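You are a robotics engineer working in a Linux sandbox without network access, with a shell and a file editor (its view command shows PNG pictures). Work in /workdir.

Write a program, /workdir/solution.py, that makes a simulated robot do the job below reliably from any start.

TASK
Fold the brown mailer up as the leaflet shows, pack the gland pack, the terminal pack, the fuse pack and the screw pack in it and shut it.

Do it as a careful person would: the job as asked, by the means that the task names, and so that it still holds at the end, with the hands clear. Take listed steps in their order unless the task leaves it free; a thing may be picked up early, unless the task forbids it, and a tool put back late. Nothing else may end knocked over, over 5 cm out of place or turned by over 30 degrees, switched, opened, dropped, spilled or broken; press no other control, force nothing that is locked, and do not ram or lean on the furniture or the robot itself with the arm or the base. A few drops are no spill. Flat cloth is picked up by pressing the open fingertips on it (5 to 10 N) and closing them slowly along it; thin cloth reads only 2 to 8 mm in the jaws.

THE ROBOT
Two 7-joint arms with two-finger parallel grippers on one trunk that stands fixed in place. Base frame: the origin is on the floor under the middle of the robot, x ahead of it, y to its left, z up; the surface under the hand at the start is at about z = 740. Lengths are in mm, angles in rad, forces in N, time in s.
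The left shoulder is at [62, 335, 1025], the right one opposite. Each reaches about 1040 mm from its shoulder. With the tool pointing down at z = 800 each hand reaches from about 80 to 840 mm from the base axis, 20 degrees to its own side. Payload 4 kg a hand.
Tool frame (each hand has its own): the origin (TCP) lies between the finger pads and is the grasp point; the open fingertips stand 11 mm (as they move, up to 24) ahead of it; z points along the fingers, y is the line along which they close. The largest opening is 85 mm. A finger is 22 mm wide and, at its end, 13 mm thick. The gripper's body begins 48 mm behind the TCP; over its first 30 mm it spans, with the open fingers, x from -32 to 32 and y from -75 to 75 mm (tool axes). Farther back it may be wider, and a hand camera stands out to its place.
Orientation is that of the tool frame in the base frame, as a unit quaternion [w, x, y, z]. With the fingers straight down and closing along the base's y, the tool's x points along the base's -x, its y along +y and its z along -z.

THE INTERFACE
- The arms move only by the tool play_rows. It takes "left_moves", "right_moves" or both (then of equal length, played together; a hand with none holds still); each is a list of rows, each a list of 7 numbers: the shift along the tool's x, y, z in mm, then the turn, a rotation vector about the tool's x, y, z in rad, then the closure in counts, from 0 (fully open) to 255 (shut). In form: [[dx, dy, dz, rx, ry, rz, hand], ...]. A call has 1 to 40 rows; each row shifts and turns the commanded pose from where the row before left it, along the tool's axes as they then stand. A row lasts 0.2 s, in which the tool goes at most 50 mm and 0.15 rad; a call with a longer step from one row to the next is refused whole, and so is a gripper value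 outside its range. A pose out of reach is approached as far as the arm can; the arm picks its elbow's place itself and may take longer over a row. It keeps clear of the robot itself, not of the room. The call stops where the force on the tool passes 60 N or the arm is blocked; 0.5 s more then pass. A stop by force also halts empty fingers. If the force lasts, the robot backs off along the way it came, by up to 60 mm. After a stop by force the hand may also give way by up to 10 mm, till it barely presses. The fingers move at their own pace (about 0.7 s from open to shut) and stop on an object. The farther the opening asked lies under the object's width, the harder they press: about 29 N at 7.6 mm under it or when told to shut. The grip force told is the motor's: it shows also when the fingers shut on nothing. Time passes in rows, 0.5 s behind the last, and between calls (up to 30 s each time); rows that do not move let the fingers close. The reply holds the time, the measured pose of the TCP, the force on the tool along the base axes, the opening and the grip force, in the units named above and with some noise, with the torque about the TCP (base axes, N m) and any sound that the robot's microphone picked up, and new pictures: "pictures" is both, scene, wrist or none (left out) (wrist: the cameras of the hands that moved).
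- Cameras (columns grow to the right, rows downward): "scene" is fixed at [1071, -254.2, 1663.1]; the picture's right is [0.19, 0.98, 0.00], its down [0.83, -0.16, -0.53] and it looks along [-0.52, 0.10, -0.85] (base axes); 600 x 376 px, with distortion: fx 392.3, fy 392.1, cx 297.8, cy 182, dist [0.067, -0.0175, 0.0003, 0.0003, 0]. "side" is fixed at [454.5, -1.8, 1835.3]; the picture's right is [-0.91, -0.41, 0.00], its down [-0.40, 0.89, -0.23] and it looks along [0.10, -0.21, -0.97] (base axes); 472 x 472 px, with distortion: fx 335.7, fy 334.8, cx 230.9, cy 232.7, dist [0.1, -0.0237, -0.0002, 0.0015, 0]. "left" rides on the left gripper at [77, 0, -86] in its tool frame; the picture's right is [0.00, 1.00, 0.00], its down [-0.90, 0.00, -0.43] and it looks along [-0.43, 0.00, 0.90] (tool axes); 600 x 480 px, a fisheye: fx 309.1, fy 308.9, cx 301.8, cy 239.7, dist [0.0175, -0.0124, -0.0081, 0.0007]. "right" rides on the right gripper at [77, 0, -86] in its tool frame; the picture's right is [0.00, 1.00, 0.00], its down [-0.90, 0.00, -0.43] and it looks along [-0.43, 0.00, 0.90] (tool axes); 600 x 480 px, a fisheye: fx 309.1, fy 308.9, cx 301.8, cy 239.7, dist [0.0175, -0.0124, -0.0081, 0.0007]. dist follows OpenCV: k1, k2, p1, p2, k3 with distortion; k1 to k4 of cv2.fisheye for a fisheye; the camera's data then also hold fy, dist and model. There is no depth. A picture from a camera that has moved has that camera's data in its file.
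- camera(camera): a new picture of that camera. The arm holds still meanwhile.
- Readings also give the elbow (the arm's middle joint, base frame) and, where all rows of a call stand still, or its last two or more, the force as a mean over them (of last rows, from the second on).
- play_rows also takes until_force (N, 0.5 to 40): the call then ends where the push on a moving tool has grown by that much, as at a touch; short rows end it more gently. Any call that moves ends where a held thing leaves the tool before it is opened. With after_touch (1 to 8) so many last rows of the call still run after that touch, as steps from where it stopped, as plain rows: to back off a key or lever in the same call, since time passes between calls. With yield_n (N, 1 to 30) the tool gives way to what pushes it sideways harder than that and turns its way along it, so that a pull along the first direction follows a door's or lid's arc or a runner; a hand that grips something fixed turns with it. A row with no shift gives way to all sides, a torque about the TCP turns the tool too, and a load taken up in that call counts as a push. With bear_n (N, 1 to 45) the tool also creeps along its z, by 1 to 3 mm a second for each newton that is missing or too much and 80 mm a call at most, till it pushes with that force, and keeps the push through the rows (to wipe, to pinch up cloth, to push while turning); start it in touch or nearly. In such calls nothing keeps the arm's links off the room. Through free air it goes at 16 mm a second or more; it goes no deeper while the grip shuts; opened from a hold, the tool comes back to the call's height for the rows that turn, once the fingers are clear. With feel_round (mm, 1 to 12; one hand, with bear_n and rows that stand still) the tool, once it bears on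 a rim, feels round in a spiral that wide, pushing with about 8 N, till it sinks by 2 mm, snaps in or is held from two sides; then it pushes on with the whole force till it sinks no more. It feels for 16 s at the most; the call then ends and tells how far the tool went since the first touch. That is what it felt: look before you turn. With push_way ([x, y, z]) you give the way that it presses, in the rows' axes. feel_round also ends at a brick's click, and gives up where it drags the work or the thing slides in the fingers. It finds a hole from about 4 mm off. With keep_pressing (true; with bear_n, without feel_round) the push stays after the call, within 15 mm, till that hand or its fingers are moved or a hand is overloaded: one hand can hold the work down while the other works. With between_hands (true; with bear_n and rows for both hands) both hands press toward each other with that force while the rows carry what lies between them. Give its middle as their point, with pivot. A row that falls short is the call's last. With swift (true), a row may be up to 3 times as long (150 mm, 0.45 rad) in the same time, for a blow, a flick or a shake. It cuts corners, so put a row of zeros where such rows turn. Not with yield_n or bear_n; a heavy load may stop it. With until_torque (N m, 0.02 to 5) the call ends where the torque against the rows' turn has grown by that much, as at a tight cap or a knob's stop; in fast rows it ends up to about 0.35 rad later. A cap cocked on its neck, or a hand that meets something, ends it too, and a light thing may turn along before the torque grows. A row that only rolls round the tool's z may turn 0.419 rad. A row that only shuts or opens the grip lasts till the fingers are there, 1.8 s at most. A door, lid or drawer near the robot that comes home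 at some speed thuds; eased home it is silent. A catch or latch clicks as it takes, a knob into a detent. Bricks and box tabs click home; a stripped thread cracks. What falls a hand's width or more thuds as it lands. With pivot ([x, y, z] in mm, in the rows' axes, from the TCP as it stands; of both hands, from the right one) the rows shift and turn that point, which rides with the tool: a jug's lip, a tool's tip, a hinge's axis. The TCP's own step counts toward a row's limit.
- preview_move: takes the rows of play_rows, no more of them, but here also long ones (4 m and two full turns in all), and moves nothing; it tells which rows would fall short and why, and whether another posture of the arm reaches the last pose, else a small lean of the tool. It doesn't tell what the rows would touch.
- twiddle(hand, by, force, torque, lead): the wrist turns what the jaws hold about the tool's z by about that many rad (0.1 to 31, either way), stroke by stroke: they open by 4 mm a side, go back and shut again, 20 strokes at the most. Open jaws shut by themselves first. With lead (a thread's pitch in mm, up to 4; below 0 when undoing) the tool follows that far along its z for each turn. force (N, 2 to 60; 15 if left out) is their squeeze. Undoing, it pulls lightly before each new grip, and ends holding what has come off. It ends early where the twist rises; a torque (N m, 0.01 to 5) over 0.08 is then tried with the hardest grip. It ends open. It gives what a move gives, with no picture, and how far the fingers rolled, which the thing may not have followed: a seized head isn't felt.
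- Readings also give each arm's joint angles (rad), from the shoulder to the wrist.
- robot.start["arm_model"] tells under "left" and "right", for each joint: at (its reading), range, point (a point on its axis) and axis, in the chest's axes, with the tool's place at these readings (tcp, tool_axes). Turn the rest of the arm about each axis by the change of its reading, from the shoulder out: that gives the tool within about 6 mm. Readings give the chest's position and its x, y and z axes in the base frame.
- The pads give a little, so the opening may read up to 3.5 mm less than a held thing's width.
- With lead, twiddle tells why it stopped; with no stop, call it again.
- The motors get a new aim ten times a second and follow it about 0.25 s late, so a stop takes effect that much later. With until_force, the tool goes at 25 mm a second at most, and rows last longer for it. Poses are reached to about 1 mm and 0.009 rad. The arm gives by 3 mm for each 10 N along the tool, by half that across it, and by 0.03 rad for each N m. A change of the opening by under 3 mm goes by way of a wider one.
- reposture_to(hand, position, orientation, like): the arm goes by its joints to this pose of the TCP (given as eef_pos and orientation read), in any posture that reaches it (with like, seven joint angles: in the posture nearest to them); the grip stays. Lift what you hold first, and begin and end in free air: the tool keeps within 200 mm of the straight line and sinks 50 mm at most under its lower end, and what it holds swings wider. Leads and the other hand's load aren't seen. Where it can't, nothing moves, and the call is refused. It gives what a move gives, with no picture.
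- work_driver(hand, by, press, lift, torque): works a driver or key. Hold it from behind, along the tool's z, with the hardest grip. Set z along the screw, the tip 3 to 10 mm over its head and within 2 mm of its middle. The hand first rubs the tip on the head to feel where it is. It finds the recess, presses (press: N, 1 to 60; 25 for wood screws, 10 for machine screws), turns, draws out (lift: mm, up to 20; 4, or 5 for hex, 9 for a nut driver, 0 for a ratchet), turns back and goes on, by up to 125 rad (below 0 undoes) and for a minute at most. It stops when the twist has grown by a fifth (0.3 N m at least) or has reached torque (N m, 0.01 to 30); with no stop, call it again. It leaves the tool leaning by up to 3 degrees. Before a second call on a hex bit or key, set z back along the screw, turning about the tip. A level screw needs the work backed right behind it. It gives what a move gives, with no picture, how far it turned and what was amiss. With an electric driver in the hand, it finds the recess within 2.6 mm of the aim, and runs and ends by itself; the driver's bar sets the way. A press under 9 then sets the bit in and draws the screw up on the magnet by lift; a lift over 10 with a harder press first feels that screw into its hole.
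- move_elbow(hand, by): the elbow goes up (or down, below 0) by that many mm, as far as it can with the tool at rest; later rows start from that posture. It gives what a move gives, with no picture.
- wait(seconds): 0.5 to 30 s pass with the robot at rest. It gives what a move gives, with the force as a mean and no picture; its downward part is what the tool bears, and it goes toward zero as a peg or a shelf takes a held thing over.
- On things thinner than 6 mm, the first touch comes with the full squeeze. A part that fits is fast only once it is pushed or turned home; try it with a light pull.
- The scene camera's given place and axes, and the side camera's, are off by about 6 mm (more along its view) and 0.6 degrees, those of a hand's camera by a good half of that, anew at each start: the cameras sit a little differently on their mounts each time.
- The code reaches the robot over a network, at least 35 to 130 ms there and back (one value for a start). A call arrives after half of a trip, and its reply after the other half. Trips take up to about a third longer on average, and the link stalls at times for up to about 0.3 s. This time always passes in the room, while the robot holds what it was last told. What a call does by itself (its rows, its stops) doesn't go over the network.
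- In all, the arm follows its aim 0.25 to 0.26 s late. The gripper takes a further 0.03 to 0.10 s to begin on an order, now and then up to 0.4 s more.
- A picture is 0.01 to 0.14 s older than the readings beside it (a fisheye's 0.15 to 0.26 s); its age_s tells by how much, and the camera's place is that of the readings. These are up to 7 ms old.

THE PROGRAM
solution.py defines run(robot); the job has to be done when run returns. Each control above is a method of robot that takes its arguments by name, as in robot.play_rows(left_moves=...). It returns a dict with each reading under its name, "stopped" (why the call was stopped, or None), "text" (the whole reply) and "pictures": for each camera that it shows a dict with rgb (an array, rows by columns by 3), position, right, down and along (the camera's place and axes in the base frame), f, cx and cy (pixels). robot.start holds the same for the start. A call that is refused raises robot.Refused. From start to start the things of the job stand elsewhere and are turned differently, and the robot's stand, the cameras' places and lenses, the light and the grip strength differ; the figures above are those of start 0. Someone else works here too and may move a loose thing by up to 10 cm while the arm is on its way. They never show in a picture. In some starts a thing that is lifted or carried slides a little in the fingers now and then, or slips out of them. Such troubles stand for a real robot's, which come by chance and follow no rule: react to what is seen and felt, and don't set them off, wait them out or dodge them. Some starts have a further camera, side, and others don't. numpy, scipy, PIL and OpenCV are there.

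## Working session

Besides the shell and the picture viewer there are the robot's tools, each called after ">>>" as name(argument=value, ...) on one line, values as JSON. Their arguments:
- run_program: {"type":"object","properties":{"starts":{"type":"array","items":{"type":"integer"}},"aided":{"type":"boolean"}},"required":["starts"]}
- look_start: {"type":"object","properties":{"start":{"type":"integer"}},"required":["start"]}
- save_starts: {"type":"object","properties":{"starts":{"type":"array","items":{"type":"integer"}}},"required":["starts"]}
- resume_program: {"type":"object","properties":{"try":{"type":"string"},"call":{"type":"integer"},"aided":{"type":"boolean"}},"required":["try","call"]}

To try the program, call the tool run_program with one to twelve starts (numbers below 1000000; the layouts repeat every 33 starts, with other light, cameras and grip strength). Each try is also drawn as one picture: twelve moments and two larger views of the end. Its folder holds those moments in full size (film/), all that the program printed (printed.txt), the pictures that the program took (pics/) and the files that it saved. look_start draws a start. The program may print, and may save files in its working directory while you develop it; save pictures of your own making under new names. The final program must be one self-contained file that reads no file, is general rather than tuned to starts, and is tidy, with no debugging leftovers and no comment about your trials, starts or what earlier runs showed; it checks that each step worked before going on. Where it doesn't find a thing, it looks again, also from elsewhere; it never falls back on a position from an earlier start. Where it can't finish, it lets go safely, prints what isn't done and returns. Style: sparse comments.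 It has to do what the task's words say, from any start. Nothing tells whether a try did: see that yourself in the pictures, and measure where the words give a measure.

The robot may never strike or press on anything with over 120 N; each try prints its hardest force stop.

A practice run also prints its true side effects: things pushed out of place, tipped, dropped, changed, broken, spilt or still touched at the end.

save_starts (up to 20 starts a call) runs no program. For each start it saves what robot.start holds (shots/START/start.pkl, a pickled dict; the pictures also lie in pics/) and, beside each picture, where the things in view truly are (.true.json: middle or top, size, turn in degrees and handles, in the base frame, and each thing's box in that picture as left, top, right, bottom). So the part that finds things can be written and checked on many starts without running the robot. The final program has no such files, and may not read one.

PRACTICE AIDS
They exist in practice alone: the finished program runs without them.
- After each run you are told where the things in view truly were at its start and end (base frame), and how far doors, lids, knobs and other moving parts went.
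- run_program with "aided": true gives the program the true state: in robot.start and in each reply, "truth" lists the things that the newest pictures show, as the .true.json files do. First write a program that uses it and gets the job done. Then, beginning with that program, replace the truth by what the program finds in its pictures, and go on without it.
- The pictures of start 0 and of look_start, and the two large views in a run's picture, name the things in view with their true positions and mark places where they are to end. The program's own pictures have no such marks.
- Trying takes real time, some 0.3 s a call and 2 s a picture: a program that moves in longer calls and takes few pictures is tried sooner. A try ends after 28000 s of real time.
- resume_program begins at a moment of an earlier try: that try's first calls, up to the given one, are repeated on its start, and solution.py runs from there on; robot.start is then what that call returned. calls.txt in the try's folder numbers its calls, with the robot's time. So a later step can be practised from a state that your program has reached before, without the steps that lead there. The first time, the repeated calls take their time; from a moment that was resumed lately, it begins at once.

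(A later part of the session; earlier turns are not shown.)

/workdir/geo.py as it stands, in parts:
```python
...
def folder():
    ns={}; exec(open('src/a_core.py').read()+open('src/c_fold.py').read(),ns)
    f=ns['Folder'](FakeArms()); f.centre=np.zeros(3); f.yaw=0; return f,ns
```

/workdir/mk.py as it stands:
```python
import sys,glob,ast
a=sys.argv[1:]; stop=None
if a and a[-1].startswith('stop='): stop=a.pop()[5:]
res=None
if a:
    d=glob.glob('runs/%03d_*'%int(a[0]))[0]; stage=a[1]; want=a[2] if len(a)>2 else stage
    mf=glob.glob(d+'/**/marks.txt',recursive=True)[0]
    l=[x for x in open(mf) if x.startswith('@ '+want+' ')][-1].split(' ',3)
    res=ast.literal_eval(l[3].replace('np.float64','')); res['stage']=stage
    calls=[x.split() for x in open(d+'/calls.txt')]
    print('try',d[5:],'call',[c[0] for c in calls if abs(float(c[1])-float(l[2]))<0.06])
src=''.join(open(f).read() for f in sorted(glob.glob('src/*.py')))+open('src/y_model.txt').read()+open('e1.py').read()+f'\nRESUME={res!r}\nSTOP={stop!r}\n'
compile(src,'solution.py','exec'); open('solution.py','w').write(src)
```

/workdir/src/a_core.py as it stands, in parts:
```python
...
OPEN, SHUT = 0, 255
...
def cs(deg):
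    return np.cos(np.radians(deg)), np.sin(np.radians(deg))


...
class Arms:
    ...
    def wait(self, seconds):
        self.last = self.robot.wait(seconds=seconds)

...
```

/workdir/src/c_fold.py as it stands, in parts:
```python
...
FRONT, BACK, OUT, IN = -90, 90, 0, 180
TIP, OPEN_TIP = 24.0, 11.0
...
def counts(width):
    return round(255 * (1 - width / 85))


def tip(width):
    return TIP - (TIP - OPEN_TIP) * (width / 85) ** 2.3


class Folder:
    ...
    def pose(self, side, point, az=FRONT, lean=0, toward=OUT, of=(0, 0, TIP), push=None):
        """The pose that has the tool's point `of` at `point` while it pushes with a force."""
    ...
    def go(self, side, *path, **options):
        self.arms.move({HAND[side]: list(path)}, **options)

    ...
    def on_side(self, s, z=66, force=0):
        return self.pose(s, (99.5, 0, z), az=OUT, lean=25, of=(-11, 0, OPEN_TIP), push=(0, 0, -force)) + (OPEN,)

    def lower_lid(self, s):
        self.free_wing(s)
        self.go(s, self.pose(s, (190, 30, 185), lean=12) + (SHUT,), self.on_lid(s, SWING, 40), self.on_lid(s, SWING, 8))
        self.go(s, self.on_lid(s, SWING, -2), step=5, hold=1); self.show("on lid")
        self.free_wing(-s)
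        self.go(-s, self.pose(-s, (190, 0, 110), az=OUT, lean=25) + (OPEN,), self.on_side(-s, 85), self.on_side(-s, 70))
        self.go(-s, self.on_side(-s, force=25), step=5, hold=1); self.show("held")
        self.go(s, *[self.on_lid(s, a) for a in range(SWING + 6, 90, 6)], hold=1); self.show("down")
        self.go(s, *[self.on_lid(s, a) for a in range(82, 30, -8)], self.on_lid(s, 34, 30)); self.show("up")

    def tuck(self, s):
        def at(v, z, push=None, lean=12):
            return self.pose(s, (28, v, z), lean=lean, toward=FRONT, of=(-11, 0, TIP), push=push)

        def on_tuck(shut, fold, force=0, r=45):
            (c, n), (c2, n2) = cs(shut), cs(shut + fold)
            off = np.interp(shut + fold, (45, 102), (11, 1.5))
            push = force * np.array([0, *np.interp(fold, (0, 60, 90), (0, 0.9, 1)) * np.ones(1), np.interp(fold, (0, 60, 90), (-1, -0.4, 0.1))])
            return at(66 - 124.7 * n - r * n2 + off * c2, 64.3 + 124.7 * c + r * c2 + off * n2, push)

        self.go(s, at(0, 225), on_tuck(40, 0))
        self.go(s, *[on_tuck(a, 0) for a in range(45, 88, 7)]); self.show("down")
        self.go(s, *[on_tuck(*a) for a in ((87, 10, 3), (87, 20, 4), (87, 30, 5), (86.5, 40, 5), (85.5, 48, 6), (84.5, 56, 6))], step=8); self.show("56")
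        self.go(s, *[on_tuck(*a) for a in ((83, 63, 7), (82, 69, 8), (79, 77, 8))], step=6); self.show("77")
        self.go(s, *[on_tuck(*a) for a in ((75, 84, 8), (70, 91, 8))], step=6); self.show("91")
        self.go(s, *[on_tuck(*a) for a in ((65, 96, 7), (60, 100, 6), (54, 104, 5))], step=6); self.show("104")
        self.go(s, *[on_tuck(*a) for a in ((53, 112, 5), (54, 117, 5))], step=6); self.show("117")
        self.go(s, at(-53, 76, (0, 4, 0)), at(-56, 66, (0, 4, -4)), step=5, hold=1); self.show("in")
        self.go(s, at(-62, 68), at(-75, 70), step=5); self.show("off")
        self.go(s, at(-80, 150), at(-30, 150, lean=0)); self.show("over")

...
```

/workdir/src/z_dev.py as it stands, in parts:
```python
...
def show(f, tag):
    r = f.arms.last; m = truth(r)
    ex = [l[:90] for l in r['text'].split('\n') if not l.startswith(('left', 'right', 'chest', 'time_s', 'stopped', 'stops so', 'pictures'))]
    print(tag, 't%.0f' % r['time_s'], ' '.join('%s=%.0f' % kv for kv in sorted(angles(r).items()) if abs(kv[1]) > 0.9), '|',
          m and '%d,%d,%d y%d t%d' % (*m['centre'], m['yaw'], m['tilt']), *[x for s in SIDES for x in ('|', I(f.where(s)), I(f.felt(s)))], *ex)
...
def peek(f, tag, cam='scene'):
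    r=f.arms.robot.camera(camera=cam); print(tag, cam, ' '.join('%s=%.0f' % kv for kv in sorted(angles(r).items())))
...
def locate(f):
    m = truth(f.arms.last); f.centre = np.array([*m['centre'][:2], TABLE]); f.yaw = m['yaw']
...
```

>>> resume_program(try="054_start13", call=207, aided=true)

```text
start 13: the program ran to its end; ended at 470 s after 16 calls; force stops 0; side effects: none; picture: runs/055_start13/film.png
truly, at the start (base frame, mm): brown mailer middle [675.0, 100.0, 741.0], turned 97.0 degrees; gland pack middle [732.0, 377.0, 751.0], turned -51.0 degrees; brown mailer inside top [671.0, 100.0, 743.0], turned 97.0 degrees; terminal pack middle [564.0, -339.0, 750.0], turned 5.0 degrees; fuse pack middle [528.0, 341.0, 749.0], turned -80.0 degrees; screw pack middle [600.0, -181.0, 749.0], turned -57.0 degrees; brown mailer right inner wall middle [650.0, 303.0, 741.0], turned to 0.0 degrees (shut 90.0, open 0.0); brown mailer right back ear middle [566.0, 216.0, 741.0], turned to 0.0 degrees (shut 90.0, open 0.0); brown mailer left lid wing middle [501.0, -38.0, 741.0], turned to 0.0 degrees (shut 90.0, open 0.0); brown mailer right wall top middle [654.0, 269.0, 741.0], turned to 0.0 degrees (shut 90.0, open 0.0); brown mailer right lid wing middle [471.0, 191.0, 741.0], turned to 0.0 degrees (shut 90.0, open 0.0); brown mailer left back ear middle [598.0, -39.0, 741.0], turned to 0.0 degrees (shut 90.0, open 0.0); brown mailer right outer wall middle [658.0, 234.0, 741.0], turned to 0.0 degrees (shut 90.0, open 0.0); brown mailer left inner wall middle [701.0, -102.0, 741.0], turned to 0.0 degrees (shut 90.0, open 0.0); brown mailer left wall top middle [697.0, -68.0, 741.0], turned to 0.0 degrees (shut 90.0, open 0.0); brown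 mailer left outer wall middle [692.0, -34.0, 741.0], turned to 0.0 degrees (shut 90.0, open 0.0)
truly, at the end (base frame, mm): brown mailer middle [467.0, -15.0, 741.0], turned 91.0 degrees; gland pack middle [445.0, 29.0, 754.0], turned -87.0 degrees; brown mailer inside top [463.0, -15.0, 743.0], turned 91.0 degrees; terminal pack middle [498.0, -47.0, 753.0], turned 91.0 degrees; fuse pack middle [499.0, 38.0, 752.0], turned -88.0 degrees; screw pack middle [453.0, -54.0, 752.0], turned -88.0 degrees; brown mailer left wall top middle [469.0, -115.0, 804.0], turned to 92.3 degrees (shut 90.0, open 0.0); brown mailer tuck flap middle [551.0, -14.0, 841.0], turned to 20.7 degrees (shut 90.0, open 0.0); brown mailer left lid wing middle [474.0, -108.0, 801.0], turned to 88.5 degrees (shut 90.0, open 0.0); brown mailer lid middle [464.0, -15.0, 823.0], turned to 71.1 degrees (shut 90.0, open 0.0); brown mailer left outer wall middle [469.0, -119.0, 773.0], turned to 89.6 degrees (shut 90.0, open 0.0); brown mailer left inner wall middle [469.0, -112.0, 773.0], turned to 87.1 degrees (shut 90.0, open 0.0); brown mailer front wall middle [530.0, -14.0, 773.0], turned to 91.2 degrees (shut 90.0, open 0.0); brown mailer right lid wing middle [471.0, 78.0, 801.0], turned to 88.6 degrees (shut 90.0, open 0.0); brown mailer right wall top middle [465.0, 85.0, 805.0], turned to 88.1 degrees (shut 90.0, open 0.0); brown mailer right inner wall middle [465.0, 81.0, 774.0], turned to 91.2 degrees (shut 90.0, open 0.0)
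truly, parts that move: brown mailer right inner wall turns from 90 (shut) to 0 (open) degrees: 0 at the start, 0 to 91.2 on the way, 91.2 at the end; brown mailer right back ear turns from 90 (shut) to 0 (open) degrees: 0 at the start, 0 to 89.6 on the way, 89.6 at the end; brown mailer left lid wing turns from 90 (shut) to 0 (open) degrees: 0 at the start, 0 to 93.7 on the way, 88.5 at the end; brown mailer right wall top turns from 90 (shut) to 0 (open) degrees: 0 at the start, 0 to 88.7 on the way, 88.1 at the end; brown mailer right lid wing turns from 90 (shut) to 0 (open) degrees: 0 at the start, -0.1 to 95.2 on the way, 88.6 at the end; brown mailer left back ear turns from 90 (shut) to 0 (open) degrees: 0 at the start, 0 to 0 on the way, 0 at the end; brown mailer right outer wall turns from 90 (shut) to 0 (open) degrees: 0 at the start, 0 to 89.6 on the way, 89.5 at the end; brown mailer left inner wall turns from 90 (shut) to 0 (open) degrees: 0 at the start, 0 to 87.1 on the way, 87.1 at the end
-- tuck
down t438 B=91 F=88 L=86 T=3 lLW=89 | 473,-17,741 y87 t0 | (26.6 -113.9 73.2) (0.7 -1.2 0.3) | (102.5 -0.1 51.0) (1.4 3.9 28.8)
56 t441 F=91 L=86 T=54 lLW=89 rLW=89 | 473,-17,741 y88 t0 | (28.6 -99.5 41.2) (0.0 -7.4 1.0) | (102.1 -0.2 50.9) (1.7 3.3 28.9)
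77 t442 F=91 L=86 T=57 lLW=89 rLW=89 | 467,-16,741 y90 t0 | (30.1 -86.8 46.1) (1.8 -7.7 1.7) | (102.7 1.8 49.9) (2.3 4.2 28.1)
91 t443 F=91 L=88 T=31 lLW=89 | 466,-15,741 y91 t0 | (27.8 -73.9 63.5) (-0.7 -3.5 2.5) | (102.7 2.2 49.7) (3.0 4.2 27.1)
104 t446 F=91 L=86 T=28 lLW=89 | 467,-15,741 y91 t0 | (26.5 -60.8 94.2) (-0.4 0.5 -0.2) | (102.7 2.2 49.6) (2.7 4.6 27.6)
117 t447 F=91 L=85 T=28 lLW=89 rLW=89 | 467,-15,741 y91 t0 | (28.4 -50.4 91.5) (-0.6 0.2 -0.3) | (102.7 2.2 49.6) (1.5 4.2 28.2)
in t449 F=91 L=88 T=24 lLW=89 | 467,-15,741 y91 t0 | (26.9 -63.5 66.7) (-0.5 2.7 10.9) | (102.7 2.2 49.6) (2.3 5.3 26.8)
off t451 F=91 L=87 T=24 lLW=89 | 467,-15,741 y91 t0 | (27.3 -85.5 66.6) (-0.8 -0.5 0.1) | (102.6 2.1 49.6) (1.8 4.4 27.4)
over t452 B=91 F=91 L=86 T=24 lLW=89 | 467,-15,741 y91 t0 | (30.5 -40.4 151.4) (0.0 -0.4 0.0) | (102.6 2.1 49.6) (2.8 3.6 27.7)
 left B=91 F=91 L=86 T=24 lLW=89
-- press
near t455 F=91 L=86 T=24 lLW=89 rLW=89 | 467,-15,741 y91 t0 | (26.1 -46.4 71.9) (0.2 0.8 1.3) | (102.7 2.0 49.6) (1.9 4.6 28.0)
pressed t457 F=91 L=88 T=19 lLW=89 rLW=89 | 467,-15,741 y91 t0 | (26.1 -46.9 67.2) (1.3 2.3 21.2) | (102.7 2.1 49.5) (1.7 4.2 27.2)
off t458 F=91 L=88 T=20 lLW=89 rLW=89 | 467,-15,741 y91 t0 | (25.8 -47.4 110.1) (-0.0 0.3 -0.2) | (102.7 1.9 49.5) (1.9 4.6 27.4)
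end t470 F=91 L=71 T=21 lLW=88 rLW=89 | 467,-15,741 y91 t0 | (25.5 -47.4 109.5) (0.1 -0.0 -0.0) | (103.3 0.4 91.3) (0.0 0.0 -0.0)
```

```bash
cd /workdir
python3 - <<'E'
s=open('src/c_fold.py').read()
a=s.index('    def tuck')
new='''    def at_tuck(self, s, v, z, push=None):
        return self.pose(s, (-20, v, z), lean=12, toward=FRONT, of=(-11, 0, TIP), push=push)

    def tuck(self, s):
        def face(shut, fold, force=0, r=45):
            (c, n), (c2, n2) = cs(shut), cs(shut + fold)
            off = np.interp(shut + fold, (45, 102), (11, 1.5))
            return self.at_tuck(s, 66 - 124.7 * n - r * n2 + off * c2, 64.3 + 124.7 * c + r * c2 + off * n2, (0, -force * c2, -force * n2))

        def edge(shut, fold, force=5, overlap=15):
            (c, n), (c2, n2) = cs(shut), cs(shut + fold)
            return self.at_tuck(s, 65 - 124.7 * n - 57 * n2 + 0.21 * overlap, 65 + 124.7 * c + 57 * c2 - overlap, (0, force, 0.2 * force))

        self.go(s, self.at_tuck(s, 0, 225), face(40, 0))
        self.go(s, *[face(a, 0) for a in range(45, 88, 7)]); self.show("down")
        self.go(s, *[face(87, a, 4) for a in (12, 24, 34, 42, 50)], step=8); self.show("50")
        self.go(s, face(87, 50, 3, 57), edge(87, 50, 3, 6), edge(87, 50), step=6); self.show("edge")
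        self.go(s, *[edge(*a) for a in ((83, 55), (79, 62), (75, 69))], step=6); self.show("69")
        self.go(s, *[edge(*a) for a in ((70, 78), (65, 87), (60, 95))], step=6); self.show("95")
        self.go(s, *[edge(*a) for a in ((55, 100), (51, 107))], self.at_tuck(s, -57, 74, (0, 4, 0)), step=6); self.show("107")
        self.go(s, self.at_tuck(s, -57, 65.5, (0, 4, -14)), step=4, hold=1); self.show("rim")

    def press_lid(self, s):
        def on_lid(shut, off=0, u=72, force=0):
            c, n = cs(shut)
            return self.pose(-s, (u, 66 - 95 * n + (1.5 + off) * c, 64.3 + 95 * c + (1.5 + off) * n), az=OUT, lean=25, of=(11, 52, OPEN_TIP), push=(0, 0, -force))

        self.go(-s, self.on_side(-s), self.on_side(-s, 80), on_lid(45, 5, 135), on_lid(45, 5)); self.show("over")
        self.go(-s, *[on_lid(a, force=4) for a in range(50, 76, 5)], step=8); self.show("75")
        self.go(s, self.at_tuck(s, -60, 67), self.at_tuck(s, -85, 75), self.at_tuck(s, -100, 130), step=12); self.show("off")
        self.go(-s, *[on_lid(a, force=4) for a in range(80, 91, 5)], step=8); self.show("90")
        self.go(-s, on_lid(90, force=20), step=4, hold=2); self.show("pressed")
        self.go(-s, on_lid(90, 5), on_lid(90, 60)); self.show("off")
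        self.arms.wait(10); self.show("end")
'''
s=s[:a]+new
s=s.replace("self.on_side(-s, force=25)","self.on_side(-s, force=36)")
open('src/c_fold.py','w').write(s)
E
cat > e1.py <<'E'
SIDES=(1,-1)
HIDE=('FE','BE','IW','OW','WT')
def tuck(f):
    f.show('start'); f.go(-1,f.on_side(-1,force=36),step=4); locate(f)
    f.tuck(1); f.peek('','right')
STAGES=[('tuck',tuck),('press',lambda f:f.press_lid(1))]
E
python3 mk.py 54 tuck
```

```text
try 054_start13 call ['207']
```

>>> resume_program(try="054_start13", call=207, aided=true)

```text
start 13: the program ran to its end; ended at 475 s after 19 calls; force stops 0; side effects: none; picture: runs/056_start13/film.png
truly, at the start (base frame, mm): brown mailer middle [675.0, 100.0, 741.0], turned 97.0 degrees; gland pack middle [732.0, 377.0, 751.0], turned -51.0 degrees; brown mailer inside top [671.0, 100.0, 743.0], turned 97.0 degrees; terminal pack middle [564.0, -339.0, 750.0], turned 5.0 degrees; fuse pack middle [528.0, 341.0, 749.0], turned -80.0 degrees; screw pack middle [600.0, -181.0, 749.0], turned -57.0 degrees; brown mailer right inner wall middle [650.0, 303.0, 741.0], turned to 0.0 degrees (shut 90.0, open 0.0); brown mailer right back ear middle [566.0, 216.0, 741.0], turned to 0.0 degrees (shut 90.0, open 0.0); brown mailer left lid wing middle [501.0, -38.0, 741.0], turned to 0.0 degrees (shut 90.0, open 0.0); brown mailer right wall top middle [654.0, 269.0, 741.0], turned to 0.0 degrees (shut 90.0, open 0.0); brown mailer right lid wing middle [471.0, 191.0, 741.0], turned to 0.0 degrees (shut 90.0, open 0.0); brown mailer left back ear middle [598.0, -39.0, 741.0], turned to 0.0 degrees (shut 90.0, open 0.0); brown mailer right outer wall middle [658.0, 234.0, 741.0], turned to 0.0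 degrees (shut 90.0, open 0.0); brown mailer left inner wall middle [701.0, -102.0, 741.0], turned to 0.0 degrees (shut 90.0, open 0.0); brown mailer left wall top middle [697.0, -68.0, 741.0], turned to 0.0 degrees (shut 90.0, open 0.0); brown mailer left outer wall middle [692.0, -34.0, 741.0], turned to 0.0 degrees (shut 90.0, open 0.0)
truly, at the end (base frame, mm): brown mailer middle [415.0, -24.0, 741.0], turned 92.0 degrees; gland pack middle [393.0, 21.0, 754.0], turned -87.0 degrees; brown mailer inside top [411.0, -24.0, 743.0], turned 92.0 degrees; brown mailer left wall top middle [418.0, -124.0, 804.0], turned to 92.5 degrees (shut 90.0, open 0.0); brown mailer lid middle [411.0, -24.0, 816.0], turned to 79.9 degrees (shut 90.0, open 0.0); brown mailer left lid wing middle [419.0, -116.0, 794.0], turned to 88.7 degrees (shut 90.0, open 0.0); brown mailer tuck flap middle [495.0, -21.0, 812.0], turned to 45.1 degrees (shut 90.0, open 0.0); brown mailer left inner wall middle [417.0, -120.0, 773.0], turned to 86.9 degrees (shut 90.0, open 0.0); brown mailer left outer wall middle [418.0, -127.0, 773.0], turned to 89.6 degrees (shut 90.0, open 0.0); brown mailer front wall middle [478.0, -22.0, 773.0], turned to 91.2 degrees (shut 90.0, open 0.0); brown mailer back wall middle [350.0, -26.0, 773.0], turned to 89.1 degrees (shut 90.0, open 0.0); brown mailer right lid wing middle [414.0, 69.0, 794.0], turned to 88.7 degrees (shut 90.0, open 0.0); brown mailer right wall top middle [412.0, 76.0, 805.0], turned to 88.3 degrees (shut 90.0, open 0.0); brown mailer right inner wall middle [412.0, 73.0, 774.0], turned to 91.0 degrees (shut 90.0, open 0.0); brown mailer right front ear middle [446.0, 77.0, 771.0], turned to 89.6 degrees (shut 90.0, open 0.0); brown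 mailer right outer wall middle [412.0, 80.0, 773.0], turned to 89.6 degrees (shut 90.0, open 0.0)
truly, parts that move: brown mailer right inner wall turns from 90 (shut) to 0 (open) degrees: 0 at the start, 0 to 91 on the way, 91 at the end; brown mailer right back ear turns from 90 (shut) to 0 (open) degrees: 0 at the start, 0 to 0 on the way, 0 at the end; brown mailer left lid wing turns from 90 (shut) to 0 (open) degrees: 0 at the start, 0 to 89 on the way, 88.7 at the end; brown mailer right wall top turns from 90 (shut) to 0 (open) degrees: 0 at the start, 0 to 88.5 on the way, 88.3 at the end; brown mailer right lid wing turns from 90 (shut) to 0 (open) degrees: 0 at the start, 0 to 88.9 on the way, 88.7 at the end; brown mailer left back ear turns from 90 (shut) to 0 (open) degrees: 0 at the start, 0 to 89.6 on the way, 89.6 at the end; brown mailer right outer wall turns from 90 (shut) to 0 (open) degrees: 0 at the start, 0 to 89.6 on the way, 89.6 at the end; brown mailer left inner wall turns from 90 (shut) to 0 (open) degrees: 0 at the start, 0 to 86.9 on the way, 86.9 at the end
-- tuck
start t434 B=91 F=88 L=63 lLW=89 rLW=88 | 473,-17,741 y87 t0 | (55.1 42.4 169.1) (-0.3 0.1 -0.4) | (102.5 -0.0 51.0) (1.2 2.9 28.4)
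down t439 B=91 F=88 L=85 T=4 lLW=89 rLW=89 | 473,-17,741 y87 t0 | (-21.1 -113.8 73.8) (-0.5 -0.0 -0.1) | (100.5 -0.7 50.9) (1.7 4.3 40.2)
50 t441 B=91 F=90 L=86 T=48 lLW=89 rLW=89 | 473,-17,741 y87 t0 | (-20.1 -101.6 39.8) (0.6 -1.7 7.1) | (100.5 -0.7 50.8) (1.2 3.7 41.3)
edge t442 B=91 F=91 L=86 T=56 lLW=89 rLW=89 | 473,-17,741 y87 t0 | (-20.0 -106.1 13.2) (0.7 -4.5 1.7) | (100.5 -0.8 50.8) (1.0 3.8 40.8)
69 t444 B=85 F=91 L=82 T=67 lLW=89 rLW=89 | 473,-17,741 y88 t0 | (-19.8 -95.7 33.7) (-0.2 -4.2 -0.1) | (100.5 -0.8 50.8) (1.5 3.6 40.8)
95 t446 B=85 F=91 L=68 T=93 lLW=89 rLW=88 | 473,-17,741 y88 t0 | (-20.0 -75.1 57.7) (-1.6 -6.4 -1.8) | (100.5 -0.8 50.8) (1.6 3.6 41.1)
107 t448 B=85 F=91 L=58 T=93 lLW=88 rLW=88 | 468,-14,741 y91 t0 | (-20.4 -65.7 71.3) (0.4 -1.1 1.0) | (100.0 1.5 49.6) (2.1 5.7 39.1)
rim t449 B=85 F=91 L=58 T=92 lLW=88 rLW=88 | 468,-14,741 y91 t0 | (-20.3 -64.7 62.8) (2.5 0.1 13.5) | (100.1 1.5 49.5) (1.2 5.4 38.5)
 right B=85 F=91 L=58 T=92 lLW=88 rLW=88
-- press
over t453 B=85 F=91 L=65 T=69 lLW=88 rLW=88 | 450,-10,741 y87 t0 | (-18.8 -65.0 53.4) (-0.5 -1.6 1.0) | (59.6 55.6 127.5) (-0.1 -0.3 -0.7)
75 t456 B=85 F=91 L=81 T=20 lLW=89 rLW=89 | 423,-23,741 y96 t0 | (-16.6 -66.8 51.8) (1.6 -4.8 -1.3) | (55.9 27.5 82.1) (0.7 2.4 4.3)
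off t459 B=88 F=91 L=82 T=37 lLW=89 rLW=89 | 424,-23,741 y97 t0 | (-19.1 -111.6 127.3) (0.0 -0.1 0.0) | (55.8 27.2 80.9) (-0.4 0.2 1.2)
90 t461 B=89 F=91 L=89 T=35 lLW=89 rLW=89 | 424,-24,741 y97 t0 | (-19.2 -111.7 127.6) (-0.2 -0.2 0.6) | (55.8 21.4 60.9) (-1.4 -0.7 8.3)
pressed t462 B=89 F=91 L=89 T=26 lLW=89 rLW=89 | 424,-24,741 y97 t0 | (-19.3 -111.5 127.7) (-0.1 0.0 -0.2) | (55.4 20.9 59.5) (1.9 -0.8 23.6)
off t465 B=89 F=91 L=80 T=45 lLW=89 rLW=89 | 415,-24,741 y92 t0 | (-19.3 -111.8 127.4) (-0.1 0.3 -0.1) | (57.2 22.6 114.9) (0.8 0.9 -0.3)
end t475 B=89 F=91 L=80 T=45 lLW=89 rLW=89 | 415,-24,741 y92 t0 | (-18.2 -112.2 127.6) (-0.1 0.1 0.1) | (57.3 22.7 114.7) (0.0 -0.0 0.0)
```

```bash
cd /workdir
python3 - <<'E'
s=open('src/c_fold.py').read()
a=s.index('        def edge(shut, fold, force=5')
new='''        def edge(v, z, force=4.5, overlap=14):
            return self.at_tuck(s, v - 1.5 + 0.21 * overlap, z - overlap, (0, force, 0))

        self.go(s, self.at_tuck(s, 0, 225), face(40, 0))
        self.go(s, *[face(a, 0) for a in range(45, 88, 7)]); self.show("down")
        self.go(s, *[face(87, a, 4) for a in (12, 24, 34, 42, 50)], step=8); self.show("50")
        self.go(s, face(87, 50, 3, 57), edge(-97, 29, 3, 6), edge(-97, 29), step=6); self.show("edge")
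        self.go(s, edge(-90, 42), edge(-82, 62), edge(-77, 88), step=7); self.show("up")
        self.go(s, edge(-55, 89), edge(-10, 90, 3.5), step=7); self.show("over")
        self.arms.wait(5); self.show("dwell")
        self.go(s, edge(-50, 87, 1), edge(-70, 86, 0), edge(-95, 88, 0), step=9); self.show("free")

    def tuck_in(self, s):
        self.go(s, self.at_tuck(s, -90, 104), self.at_tuck(s, -72, 104))
        self.go(s, self.at_tuck(s, -47, 102, (0, 2, 0)), step=6); self.show("face")
        self.go(s, self.at_tuck(s, -48, 82, (0, 2, 0)), self.at_tuck(s, -53, 68, (0, 2, 0)), step=5, hold=1); self.show("in")
        self.go(s, self.at_tuck(s, -72, 69), self.at_tuck(s, -80, 140), step=12); self.show("off")

    def press_lid(self, s):
        def at(v, z, force=0):
            return self.pose(s, (-10, v, z), push=(0, 0, -force))

        self.go(s, at(-34, 140), at(-34, 125))
        self.go(s, at(-42, 92), at(-44, 70), step=9); self.show("near")
        self.go(s, at(-44, 66, 20), step=4, hold=2); self.show("pressed")
        self.go(s, at(-44, 70), at(-44, 130)); self.show("off")
        self.go(-s, self.on_side(-s), self.on_side(-s, 110)); self.arms.wait(10); self.show("end")
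'''
s=s[:a]+new
open('src/c_fold.py','w').write(s)
E
cat > e1.py <<'E'
SIDES=(1,-1)
HIDE=('FE','BE','IW','OW','WT')
def tuck(f):
    f.show('start'); f.go(-1,f.on_side(-1,force=36),step=4); locate(f)
    f.tuck(1)
STAGES=[('tuck',tuck),('in',lambda f:f.tuck_in(1)),('press',lambda f:f.press_lid(1))]
E
python3 mk.py 54 tuck
```

```text
try 054_start13 call ['207']
```

>>> resume_program(try="054_start13", call=207, aided=true)

```text
start 13: the program ran to its end; ended at 484 s after 19 calls; force stops 0; side effects: none; picture: runs/057_start13/film.png
truly, at the start (base frame, mm): brown mailer middle [675.0, 100.0, 741.0], turned 97.0 degrees; gland pack middle [732.0, 377.0, 751.0], turned -51.0 degrees; brown mailer inside top [671.0, 100.0, 743.0], turned 97.0 degrees; terminal pack middle [564.0, -339.0, 750.0], turned 5.0 degrees; fuse pack middle [528.0, 341.0, 749.0], turned -80.0 degrees; screw pack middle [600.0, -181.0, 749.0], turned -57.0 degrees; brown mailer right inner wall middle [650.0, 303.0, 741.0], turned to 0.0 degrees (shut 90.0, open 0.0); brown mailer right back ear middle [566.0, 216.0, 741.0], turned to 0.0 degrees (shut 90.0, open 0.0); brown mailer left lid wing middle [501.0, -38.0, 741.0], turned to 0.0 degrees (shut 90.0, open 0.0); brown mailer right wall top middle [654.0, 269.0, 741.0], turned to 0.0 degrees (shut 90.0, open 0.0); brown mailer right lid wing middle [471.0, 191.0, 741.0], turned to 0.0 degrees (shut 90.0, open 0.0); brown mailer left back ear middle [598.0, -39.0, 741.0], turned to 0.0 degrees (shut 90.0, open 0.0); brown mailer right outer wall middle [658.0, 234.0, 741.0], turned to 0.0 degrees (shut 90.0, open 0.0); brown mailer left inner wall middle [701.0, -102.0, 741.0], turned to 0.0 degrees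 (shut 90.0, open 0.0); brown mailer left wall top middle [697.0, -68.0, 741.0], turned to 0.0 degrees (shut 90.0, open 0.0); brown mailer left outer wall middle [692.0, -34.0, 741.0], turned to 0.0 degrees (shut 90.0, open 0.0)
truly, at the end (base frame, mm): brown mailer middle [473.0, -17.0, 741.0], turned 88.0 degrees; gland pack middle [454.0, 28.0, 754.0], turned -90.0 degrees; brown mailer inside top [469.0, -17.0, 743.0], turned 88.0 degrees; terminal pack middle [502.0, -50.0, 753.0], turned 88.0 degrees; fuse pack middle [508.0, 34.0, 752.0], turned -91.0 degrees; screw pack middle [457.0, -54.0, 752.0], turned -91.0 degrees; brown mailer left lid wing middle [442.0, -120.0, 856.0], turned to 57.2 degrees (shut 90.0, open 0.0); brown mailer tuck flap middle [478.0, -17.0, 911.0], turned to 85.9 degrees (shut 90.0, open 0.0); brown mailer left wall top middle [469.0, -117.0, 804.0], turned to 92.8 degrees (shut 90.0, open 0.0); brown mailer left outer wall middle [469.0, -120.0, 773.0], turned to 89.5 degrees (shut 90.0, open 0.0); brown mailer left inner wall middle [470.0, -113.0, 773.0], turned to 86.5 degrees (shut 90.0, open 0.0); brown mailer lid middle [428.0, -15.0, 862.0], turned to 27.2 degrees (shut 90.0, open 0.0); brown mailer front wall middle [537.0, -19.0, 773.0], turned to 91.2 degrees (shut 90.0, open 0.0); brown mailer right lid wing middle [453.0, 81.0, 855.0], turned to 78.0 degrees (shut 90.0, open 0.0); brown mailer right wall top middle [477.0, 83.0, 805.0], turned to 88.4 degrees (shut 90.0, open 0.0); brown mailer back wall middle [407.0, -14.0, 773.0], turned to 85.1 degrees (shut 90.0, open 0.0)
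truly, parts that move: brown mailer right inner wall turns from 90 (shut) to 0 (open) degrees: 0 at the start, 0 to 90.9 on the way, 90.9 at the end; brown mailer right back ear turns from 90 (shut) to 0 (open) degrees: 0 at the start, 0 to 0 on the way, 0 at the end; brown mailer left lid wing turns from 90 (shut) to 0 (open) degrees: 0 at the start, 0 to 89 on the way, 57.2 at the end; brown mailer right wall top turns from 90 (shut) to 0 (open) degrees: 0 at the start, 0 to 88.5 on the way, 88.4 at the end; brown mailer right lid wing turns from 90 (shut) to 0 (open) degrees: 0 at the start, 0 to 88.9 on the way, 78 at the end; brown mailer left back ear turns from 90 (shut) to 0 (open) degrees: 0 at the start, 0 to 0 on the way, 0 at the end; brown mailer right outer wall turns from 90 (shut) to 0 (open) degrees: 0 at the start, 0 to 89.6 on the way, 89.5 at the end; brown mailer left inner wall turns from 90 (shut) to 0 (open) degrees: 0 at the start, 0 to 86.5 on the way, 86.5 at the end
-- tuck
start t434 B=91 F=88 L=63 lLW=89 rLW=88 | 473,-17,741 y87 t0 | (55.1 42.4 169.1) (-0.3 0.1 -0.4) | (102.5 -0.0 51.0) (1.2 2.9 28.4)
down t439 B=91 F=88 L=85 T=4 lLW=89 rLW=89 | 473,-17,741 y87 t0 | (-21.1 -113.8 73.8) (-0.5 -0.0 -0.1) | (100.5 -0.7 50.9) (1.7 4.3 40.2)
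50 t441 B=91 F=90 L=86 T=48 lLW=89 rLW=89 | 473,-17,741 y87 t0 | (-20.1 -101.6 39.8) (0.6 -1.7 7.1) | (100.5 -0.7 50.8) (1.2 3.7 41.3)
edge t442 B=91 F=91 L=86 T=56 lLW=89 rLW=89 | 473,-17,741 y87 t0 | (-19.7 -106.3 12.3) (1.1 -4.1 0.7) | (100.5 -0.8 50.8) (1.6 3.5 40.8)
up t445 B=85 F=91 L=65 T=80 lLW=89 rLW=88 | 473,-17,741 y88 t0 | (-19.6 -85.2 71.5) (-1.1 -2.7 -0.2) | (100.6 -0.8 50.8) (1.9 3.5 41.0)
over t448 B=85 F=91 L=46 T=146 lLW=88 rLW=87 | 473,-17,741 y88 t0 | (-19.0 -19.9 73.2) (-0.3 -3.6 1.4) | (100.7 -0.9 50.8) (2.3 3.9 40.3)
dwell t454 B=85 F=91 L=45 T=146 lLW=87 rLW=87 | 473,-17,741 y88 t0 | (-19.0 -19.0 72.9) (0.3 -3.0 1.3) | (100.9 -0.9 50.8) (2.0 3.7 40.7)
free t457 B=85 F=91 L=45 T=86 lLW=87 rLW=87 | 473,-17,741 y88 t0 | (-20.3 -103.7 72.1) (-0.6 0.5 -0.6) | (100.9 -1.0 50.7) (1.8 2.6 39.6)
-- in
face t460 B=85 F=91 L=43 T=93 lLW=86 rLW=87 | 473,-17,741 y88 t0 | (-21.1 -57.2 101.0) (-0.2 -1.4 0.2) | (100.9 -1.1 50.7) (3.1 3.5 40.1)
in t463 B=85 F=91 L=46 T=95 lLW=87 rLW=87 | 473,-17,741 y88 t0 | (-20.2 -62.7 64.7) (-0.5 -1.5 0.8) | (100.9 -1.1 50.7) (1.6 3.2 40.5)
off t465 B=85 F=91 L=46 T=86 lLW=87 rLW=87 | 473,-17,741 y88 t0 | (-19.4 -89.8 137.4) (-0.8 1.0 0.4) | (100.9 -1.2 50.7) (1.4 1.9 39.4)
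-- press
near t469 B=85 F=91 L=46 T=127 lLW=87 rLW=87 | 473,-17,741 y88 t0 | (-9.8 -44.2 68.4) (0.2 -1.8 0.0) | (100.9 -1.2 50.6) (2.3 2.5 41.1)
pressed t471 B=85 F=91 L=47 T=131 lLW=87 rLW=87 | 473,-17,741 y88 t0 | (-9.3 -42.7 55.4) (0.5 -4.0 4.3) | (100.9 -1.2 50.6) (2.1 3.2 40.4)
off t472 B=85 F=91 L=27 T=86 lLW=76 rLW=78 | 473,-17,741 y88 t0 | (-9.5 -43.7 129.9) (0.3 0.8 -0.7) | (100.9 -1.2 50.6) (1.6 3.2 39.5)
end t484 B=85 F=91 L=27 T=86 lLW=57 rLW=78 | 473,-17,741 y88 t0 | (-9.7 -44.0 129.5) (-0.1 0.1 -0.0) | (105.5 -0.6 92.6) (0.0 -0.1 0.1)
```

```bash
cd /workdir; python3 - <<'E'
s=open('src/c_fold.py').read()
a=s.index('    def at_tuck')
new='''    def at_tuck(self, s, v, z, push=None, lean=12):
        return self.pose(s, (-20, v, z), lean=lean, toward=FRONT, of=(-11, 0, TIP), push=push)

    def tuck(self, s):
        def face(shut, fold, force=0, r=45):
            (c, n), (c2, n2) = cs(shut), cs(shut + fold)
            off = np.interp(shut + fold, (45, 102), (11, 1.5))
            return self.at_tuck(s, 66 - 124.7 * n - r * n2 + off * c2, 64.3 + 124.7 * c + r * c2 + off * n2, (0, -force * c2, -force * n2))

        def edge(v, z, force=4.5, overlap=14, lean=12):
            return self.at_tuck(s, v - 1.5 + np.tan(np.radians(lean)) * overlap, z - overlap, (0, force, 0), lean)

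        self.go(s, self.at_tuck(s, 0, 225), face(40, 0))
        self.go(s, *[face(a, 0) for a in range(45, 88, 7)]); self.show("down")
        self.go(s, *[face(87, a, 4) for a in (12, 24, 34, 42, 50)], step=8); self.show("50")
        self.go(s, face(87, 50, 3, 57), edge(-97, 29, 3, 6), edge(-97, 29), step=6); self.show("edge")
        self.go(s, edge(-90, 42), edge(-82, 62), edge(-77, 88), step=7); self.show("up")
        self.go(s, edge(-55, 88, lean=17), edge(-28, 86, 3.5, lean=22), step=7); self.show("over")
        self.arms.wait(3); self.show("dwell")
        self.go(s, edge(-55, 87, 1, lean=18), edge(-75, 88, 0), edge(-110, 95, 0), step=9); self.show("free")

    def tuck_in(self, s):
        def at(v, z, lean=25, force=0):
            return self.pose(s, (-20, v, z), az=OUT, lean=lean, toward=FRONT, of=(0, 25, tip(50)), push=(0, force, 0)) + (counts(50),)

        self.go(s, self.at_tuck(s, -110, 190), at(-85, 185))
        self.go(s, at(-62, 122), step=14); self.show("near")
        self.go(s, at(-43, 102, force=2), step=6); self.show("face")
        self.go(s, at(-47, 88, force=2), at(-51, 74, force=2), step=5); self.show("in")
        self.go(s, at(-54, 71, 8, 2), turn=0.06, hold=1); self.show("deep")
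        self.go(s, at(-66, 72, 8), at(-66, 130, 0), step=12); self.show("off")

    def press_lid(self, s):
        def at(v, z, force=0):
            return self.pose(s, (-10, v, z), az=OUT, push=(0, 0, -force)) + (SHUT,)

        self.go(s, at(-40, 130), hold=2)
        self.go(s, at(-42, 92), at(-44, 70), step=9); self.show("near")
        self.go(s, at(-44, 66, 20), step=4, hold=2); self.show("pressed")
        self.go(s, at(-44, 70), at(-44, 130)); self.show("off")
        self.go(-s, self.on_side(-s), self.on_side(-s, 110)); self.arms.wait(10); self.show("end")
'''
s=s[:a]+new
open('src/c_fold.py','w').write(s)
E
python3 mk.py 54 tuck
```

```text
try 054_start13 call ['207']
```

>>> resume_program(try="054_start13", call=207, aided=true)

```text
start 13: the program ran to its end; ended at 459 s after 10 calls; force stops 0; side effects: kit box left side is still touched; kit box left roll is still touched; picture: runs/058_start13/film.png
truly, at the start (base frame, mm): brown mailer middle [675.0, 100.0, 741.0], turned 97.0 degrees; gland pack middle [732.0, 377.0, 751.0], turned -51.0 degrees; brown mailer inside top [671.0, 100.0, 743.0], turned 97.0 degrees; terminal pack middle [564.0, -339.0, 750.0], turned 5.0 degrees; fuse pack middle [528.0, 341.0, 749.0], turned -80.0 degrees; screw pack middle [600.0, -181.0, 749.0], turned -57.0 degrees; brown mailer right inner wall middle [650.0, 303.0, 741.0], turned to 0.0 degrees (shut 90.0, open 0.0); brown mailer right back ear middle [566.0, 216.0, 741.0], turned to 0.0 degrees (shut 90.0, open 0.0); brown mailer left lid wing middle [501.0, -38.0, 741.0], turned to 0.0 degrees (shut 90.0, open 0.0); brown mailer right wall top middle [654.0, 269.0, 741.0], turned to 0.0 degrees (shut 90.0, open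 0.0); brown mailer right lid wing middle [471.0, 191.0, 741.0], turned to 0.0 degrees (shut 90.0, open 0.0); brown mailer left back ear middle [598.0, -39.0, 741.0], turned to 0.0 degrees (shut 90.0, open 0.0); brown mailer right outer wall middle [658.0, 234.0, 741.0], turned to 0.0 degrees (shut 90.0, open 0.0); brown mailer left inner wall middle [701.0, -102.0, 741.0], turned to 0.0 degrees (shut 90.0, open 0.0); brown mailer left wall top middle [697.0, -68.0, 741.0], turned to 0.0 degrees (shut 90.0, open 0.0); brown mailer left outer wall middle [692.0, -34.0, 741.0], turned to 0.0 degrees (shut 90.0, open 0.0)
truly, at the end (base frame, mm): brown mailer middle [473.0, -17.0, 741.0], turned 88.0 degrees; gland pack middle [454.0, 28.0, 754.0], turned -90.0 degrees; brown mailer inside top [469.0, -17.0, 743.0], turned 88.0 degrees; terminal pack middle [502.0, -50.0, 753.0], turned 88.0 degrees; fuse pack middle [508.0, 34.0, 752.0], turned -91.0 degrees; screw pack middle [457.0, -55.0, 752.0], turned -91.0 degrees; brown mailer left wall top middle [469.0, -117.0, 804.0], turned to 92.8 degrees (shut 90.0, open 0.0); brown mailer left lid wing middle [465.0, -109.0, 825.0], turned to 88.5 degrees (shut 90.0, open 0.0); brown mailer left outer wall middle [469.0, -120.0, 773.0], turned to 90.0 degrees (shut 90.0, open 0.0); brown mailer left inner wall middle [469.0, -113.0, 773.0], turned to 86.5 degrees (shut 90.0, open 0.0); brown mailer tuck flap middle [525.0, -19.0, 863.0], turned to 75.4 degrees (shut 90.0, open 0.0); brown mailer lid middle [453.0, -16.0, 842.0], turned to 57.2 degrees (shut 90.0, open 0.0); brown mailer front wall middle [537.0, -20.0, 773.0], turned to 91.2 degrees (shut 90.0, open 0.0); brown mailer back wall middle [407.0, -14.0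, 773.0], turned to 85.1 degrees (shut 90.0, open 0.0); brown mailer right lid wing middle [473.0, 76.0, 825.0], turned to 88.0 degrees (shut 90.0, open 0.0); brown mailer right inner wall middle [477.0, 79.0, 774.0], turned to 90.9 degrees (shut 90.0, open 0.0)
truly, parts that move: brown mailer right inner wall turns from 90 (shut) to 0 (open) degrees: 0 at the start, 0 to 90.9 on the way, 90.9 at the end; brown mailer right back ear turns from 90 (shut) to 0 (open) degrees: 0 at the start, 0 to 0 on the way, 0 at the end; brown mailer left lid wing turns from 90 (shut) to 0 (open) degrees: 0 at the start, 0 to 89 on the way, 88.5 at the end; brown mailer right wall top turns from 90 (shut) to 0 (open) degrees: 0 at the start, 0 to 88.5 on the way, 88.4 at the end; brown mailer right lid wing turns from 90 (shut) to 0 (open) degrees: 0 at the start, 0 to 88.9 on the way, 88 at the end; brown mailer left back ear turns from 90 (shut) to 0 (open) degrees: 0 at the start, 0 to 0 on the way, 0 at the end; brown mailer right outer wall turns from 90 (shut) to 0 (open) degrees: 0 at the start, 0 to 89.6 on the way, 89.5 at the end; brown mailer left inner wall turns from 90 (shut) to 0 (open) degrees: 0 at the start, 0 to 86.5 on the way, 86.5 at the end
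-- tuck
start t434 B=91 F=88 L=63 lLW=89 rLW=88 | 473,-17,741 y87 t0 | (55.1 42.4 169.1) (-0.3 0.1 -0.4) | (102.5 -0.0 51.0) (1.2 2.9 28.4)
down t439 B=91 F=88 L=85 T=4 lLW=89 rLW=89 | 473,-17,741 y87 t0 | (-21.1 -113.8 73.8) (-0.5 -0.0 -0.1) | (100.5 -0.7 50.9) (1.7 4.3 40.2)
50 t441 B=91 F=90 L=86 T=48 lLW=89 rLW=89 | 473,-17,741 y87 t0 | (-20.1 -101.6 39.8) (0.6 -1.7 7.1) | (100.5 -0.7 50.8) (1.2 3.7 41.3)
edge t442 B=91 F=91 L=86 T=56 lLW=89 rLW=89 | 473,-17,741 y87 t0 | (-19.7 -106.3 12.3) (1.1 -4.1 0.7) | (100.5 -0.8 50.8) (1.6 3.5 40.8)
up t445 B=85 F=91 L=65 T=80 lLW=89 rLW=88 | 473,-17,741 y88 t0 | (-19.6 -85.2 71.4) (-1.2 -2.8 -0.3) | (100.6 -0.8 50.8) (2.0 3.4 40.9)
over t447 B=85 F=91 L=58 T=132 lLW=88 rLW=88 | 473,-17,741 y88 t0 | (-20.5 -32.5 66.5) (-0.4 -2.7 0.3) | (100.6 -0.8 50.8) (2.7 3.3 40.6)
dwell t451 B=85 F=91 L=58 T=132 lLW=88 rLW=88 | 473,-17,741 y88 t0 | (-20.5 -32.2 66.3) (0.1 -2.8 0.4) | (100.6 -0.9 50.8) (2.2 3.1 41.0)
free t454 B=85 F=91 L=57 T=75 lLW=88 rLW=88 | 473,-17,741 y88 t0 | (-19.3 -118.9 79.5) (0.2 0.5 0.7) | (100.6 -0.9 50.8) (1.8 2.5 40.7)
-- in
TROUBLE the left hand fell short by 58 mm and 91 degrees
at t459 B=85 F=91 L=57 T=75 lLW=88 rLW=88 | 473,-17,741 y88 t0 | (-21.3 -120.9 171.9) (0.4 -0.3 0.5) | (100.5 -0.9 50.7) (1.9 2.2 40.7)
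[0.592, 1.258, 1.581, 0.035, -1.686, 2.042, -0.548] [0.155, 0.642, -0.003, 1.974, -0.852, 0.611, -1.004]
```

```bash
cd /workdir; python3 - <<'E'
s=open('src/c_fold.py').read()
s=s.replace("self.go(s, self.at_tuck(s, -110, 190), at(-85, 185))","self.go(s, self.at_tuck(s, -100, 150, lean=0), self.at_tuck(s, -45, 180, lean=0), at(-66, 172, 0), at(-68, 145, 17))")
s=s.replace("edge(-75, 88, 0), edge(-110, 95, 0), step=9)","edge(-75, 88, 0), edge(-100, 95, 0, lean=5), step=9)")
open('src/c_fold.py','w').write(s)
E
python3 mk.py 58 in; cat kin.py
```

```text
try 058_start13 call ['216']
import numpy as np,pickle
from scipy.spatial.transform import Rotation as Rot
np.set_printoptions(suppress=True,precision=2,linewidth=200)
S=pickle.load(open('/workdir/shots/0/start.pkl','rb'))
def rod(a,t):
    K=np.array([[0,-a[2],a[1]],[a[2],0,-a[0]],[-a[1],a[0],0]]); return np.eye(3)+np.sin(t)*K+(1-np.cos(t))*K@K
class Arm:
    def __init__(s,h,S=S):
        m=S['arm_model'][h]; s.at=np.array(m['at']); s.rng=np.array(m['range']); s.pt=np.array(m['point'])+[0,0,1024.7]
        s.ax=np.array(m['axis']); s.ax/=np.linalg.norm(s.ax,axis=1)[:,None]; s.tcp=np.array(m['tcp'])+[0,0,1024.7]; s.R=np.array(m['tool_axes']).T
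    def fk(s,q):
        R=np.eye(3); t=np.zeros(3); P=[];A=[]
        for i in range(7):
            P.append(R@s.pt[i]+t); A.append(R@s.ax[i]); Q=rod(s.ax[i],q[i]-s.at[i])
            t=t+R@(s.pt[i]-Q@s.pt[i]); R=R@Q
        return R@s.tcp+t,R@s.R,np.array(P),np.array(A)
    def ik(s,p,R,q,ref=None,it=60):
        q=np.array(q,float); mid=s.rng.mean(1); half=np.diff(s.rng,axis=1)[:,0]/2
        for k in range(it):
            p0,R0,P,A=s.fk(q); e=np.r_[(p-p0)/300,Rot.from_matrix(R@R0.T).as_rotvec()]
            J=np.vstack([np.cross(A,p0-P).T/300,A.T]); Ji=J.T@np.linalg.inv(J@J.T+1e-4*np.eye(6))
            g=-0.1*(q-ref) if ref is not None else 0*q
            g=g-0.3*((q-mid)/half)**9
            d=Ji@e+(np.eye(7)-Ji@J)@g*(k<it-8)
            q=np.clip(q+d*min(1,0.3/(abs(d).max()+1e-9)),s.rng[:,0],s.rng[:,1])
        return q,np.linalg.norm(e)
def tool(az,lean=0,toward=0):
    """x azimuth az (deg) when upright; the body then leans by `lean` toward azimuth `toward`"""
    a=np.radians(az); R=np.array([[np.cos(a),np.sin(a),0],[np.sin(a),-np.cos(a),0],[0,0,-1]])
    t=np.radians(toward); return rod([-np.sin(t),np.cos(t),0],np.radians(lean))@R
if __name__=='__main__':
  for h in ('left','right'):
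    A=Arm(h); sg=1 if h=='left' else -1
    print(h,np.linalg.norm(np.diff(np.vstack([A.pt,A.tcp]),axis=0),axis=1))
    for x in (350,500,650):
      for lean,tw in [(0,0),(30,90),(60,90),(80,90),(30,180),(60,180),(30,0),(60,0),(30,-90)]:
        q0=A.at.copy(); q0[6]=0
        q,e=A.ik(np.array([x,sg*80,790.]),tool(0,lean,tw*sg),q0,ref=q0)
        print(x,lean,tw,q,'%.3f'%e,A.fk(q)[2][3].round())
```

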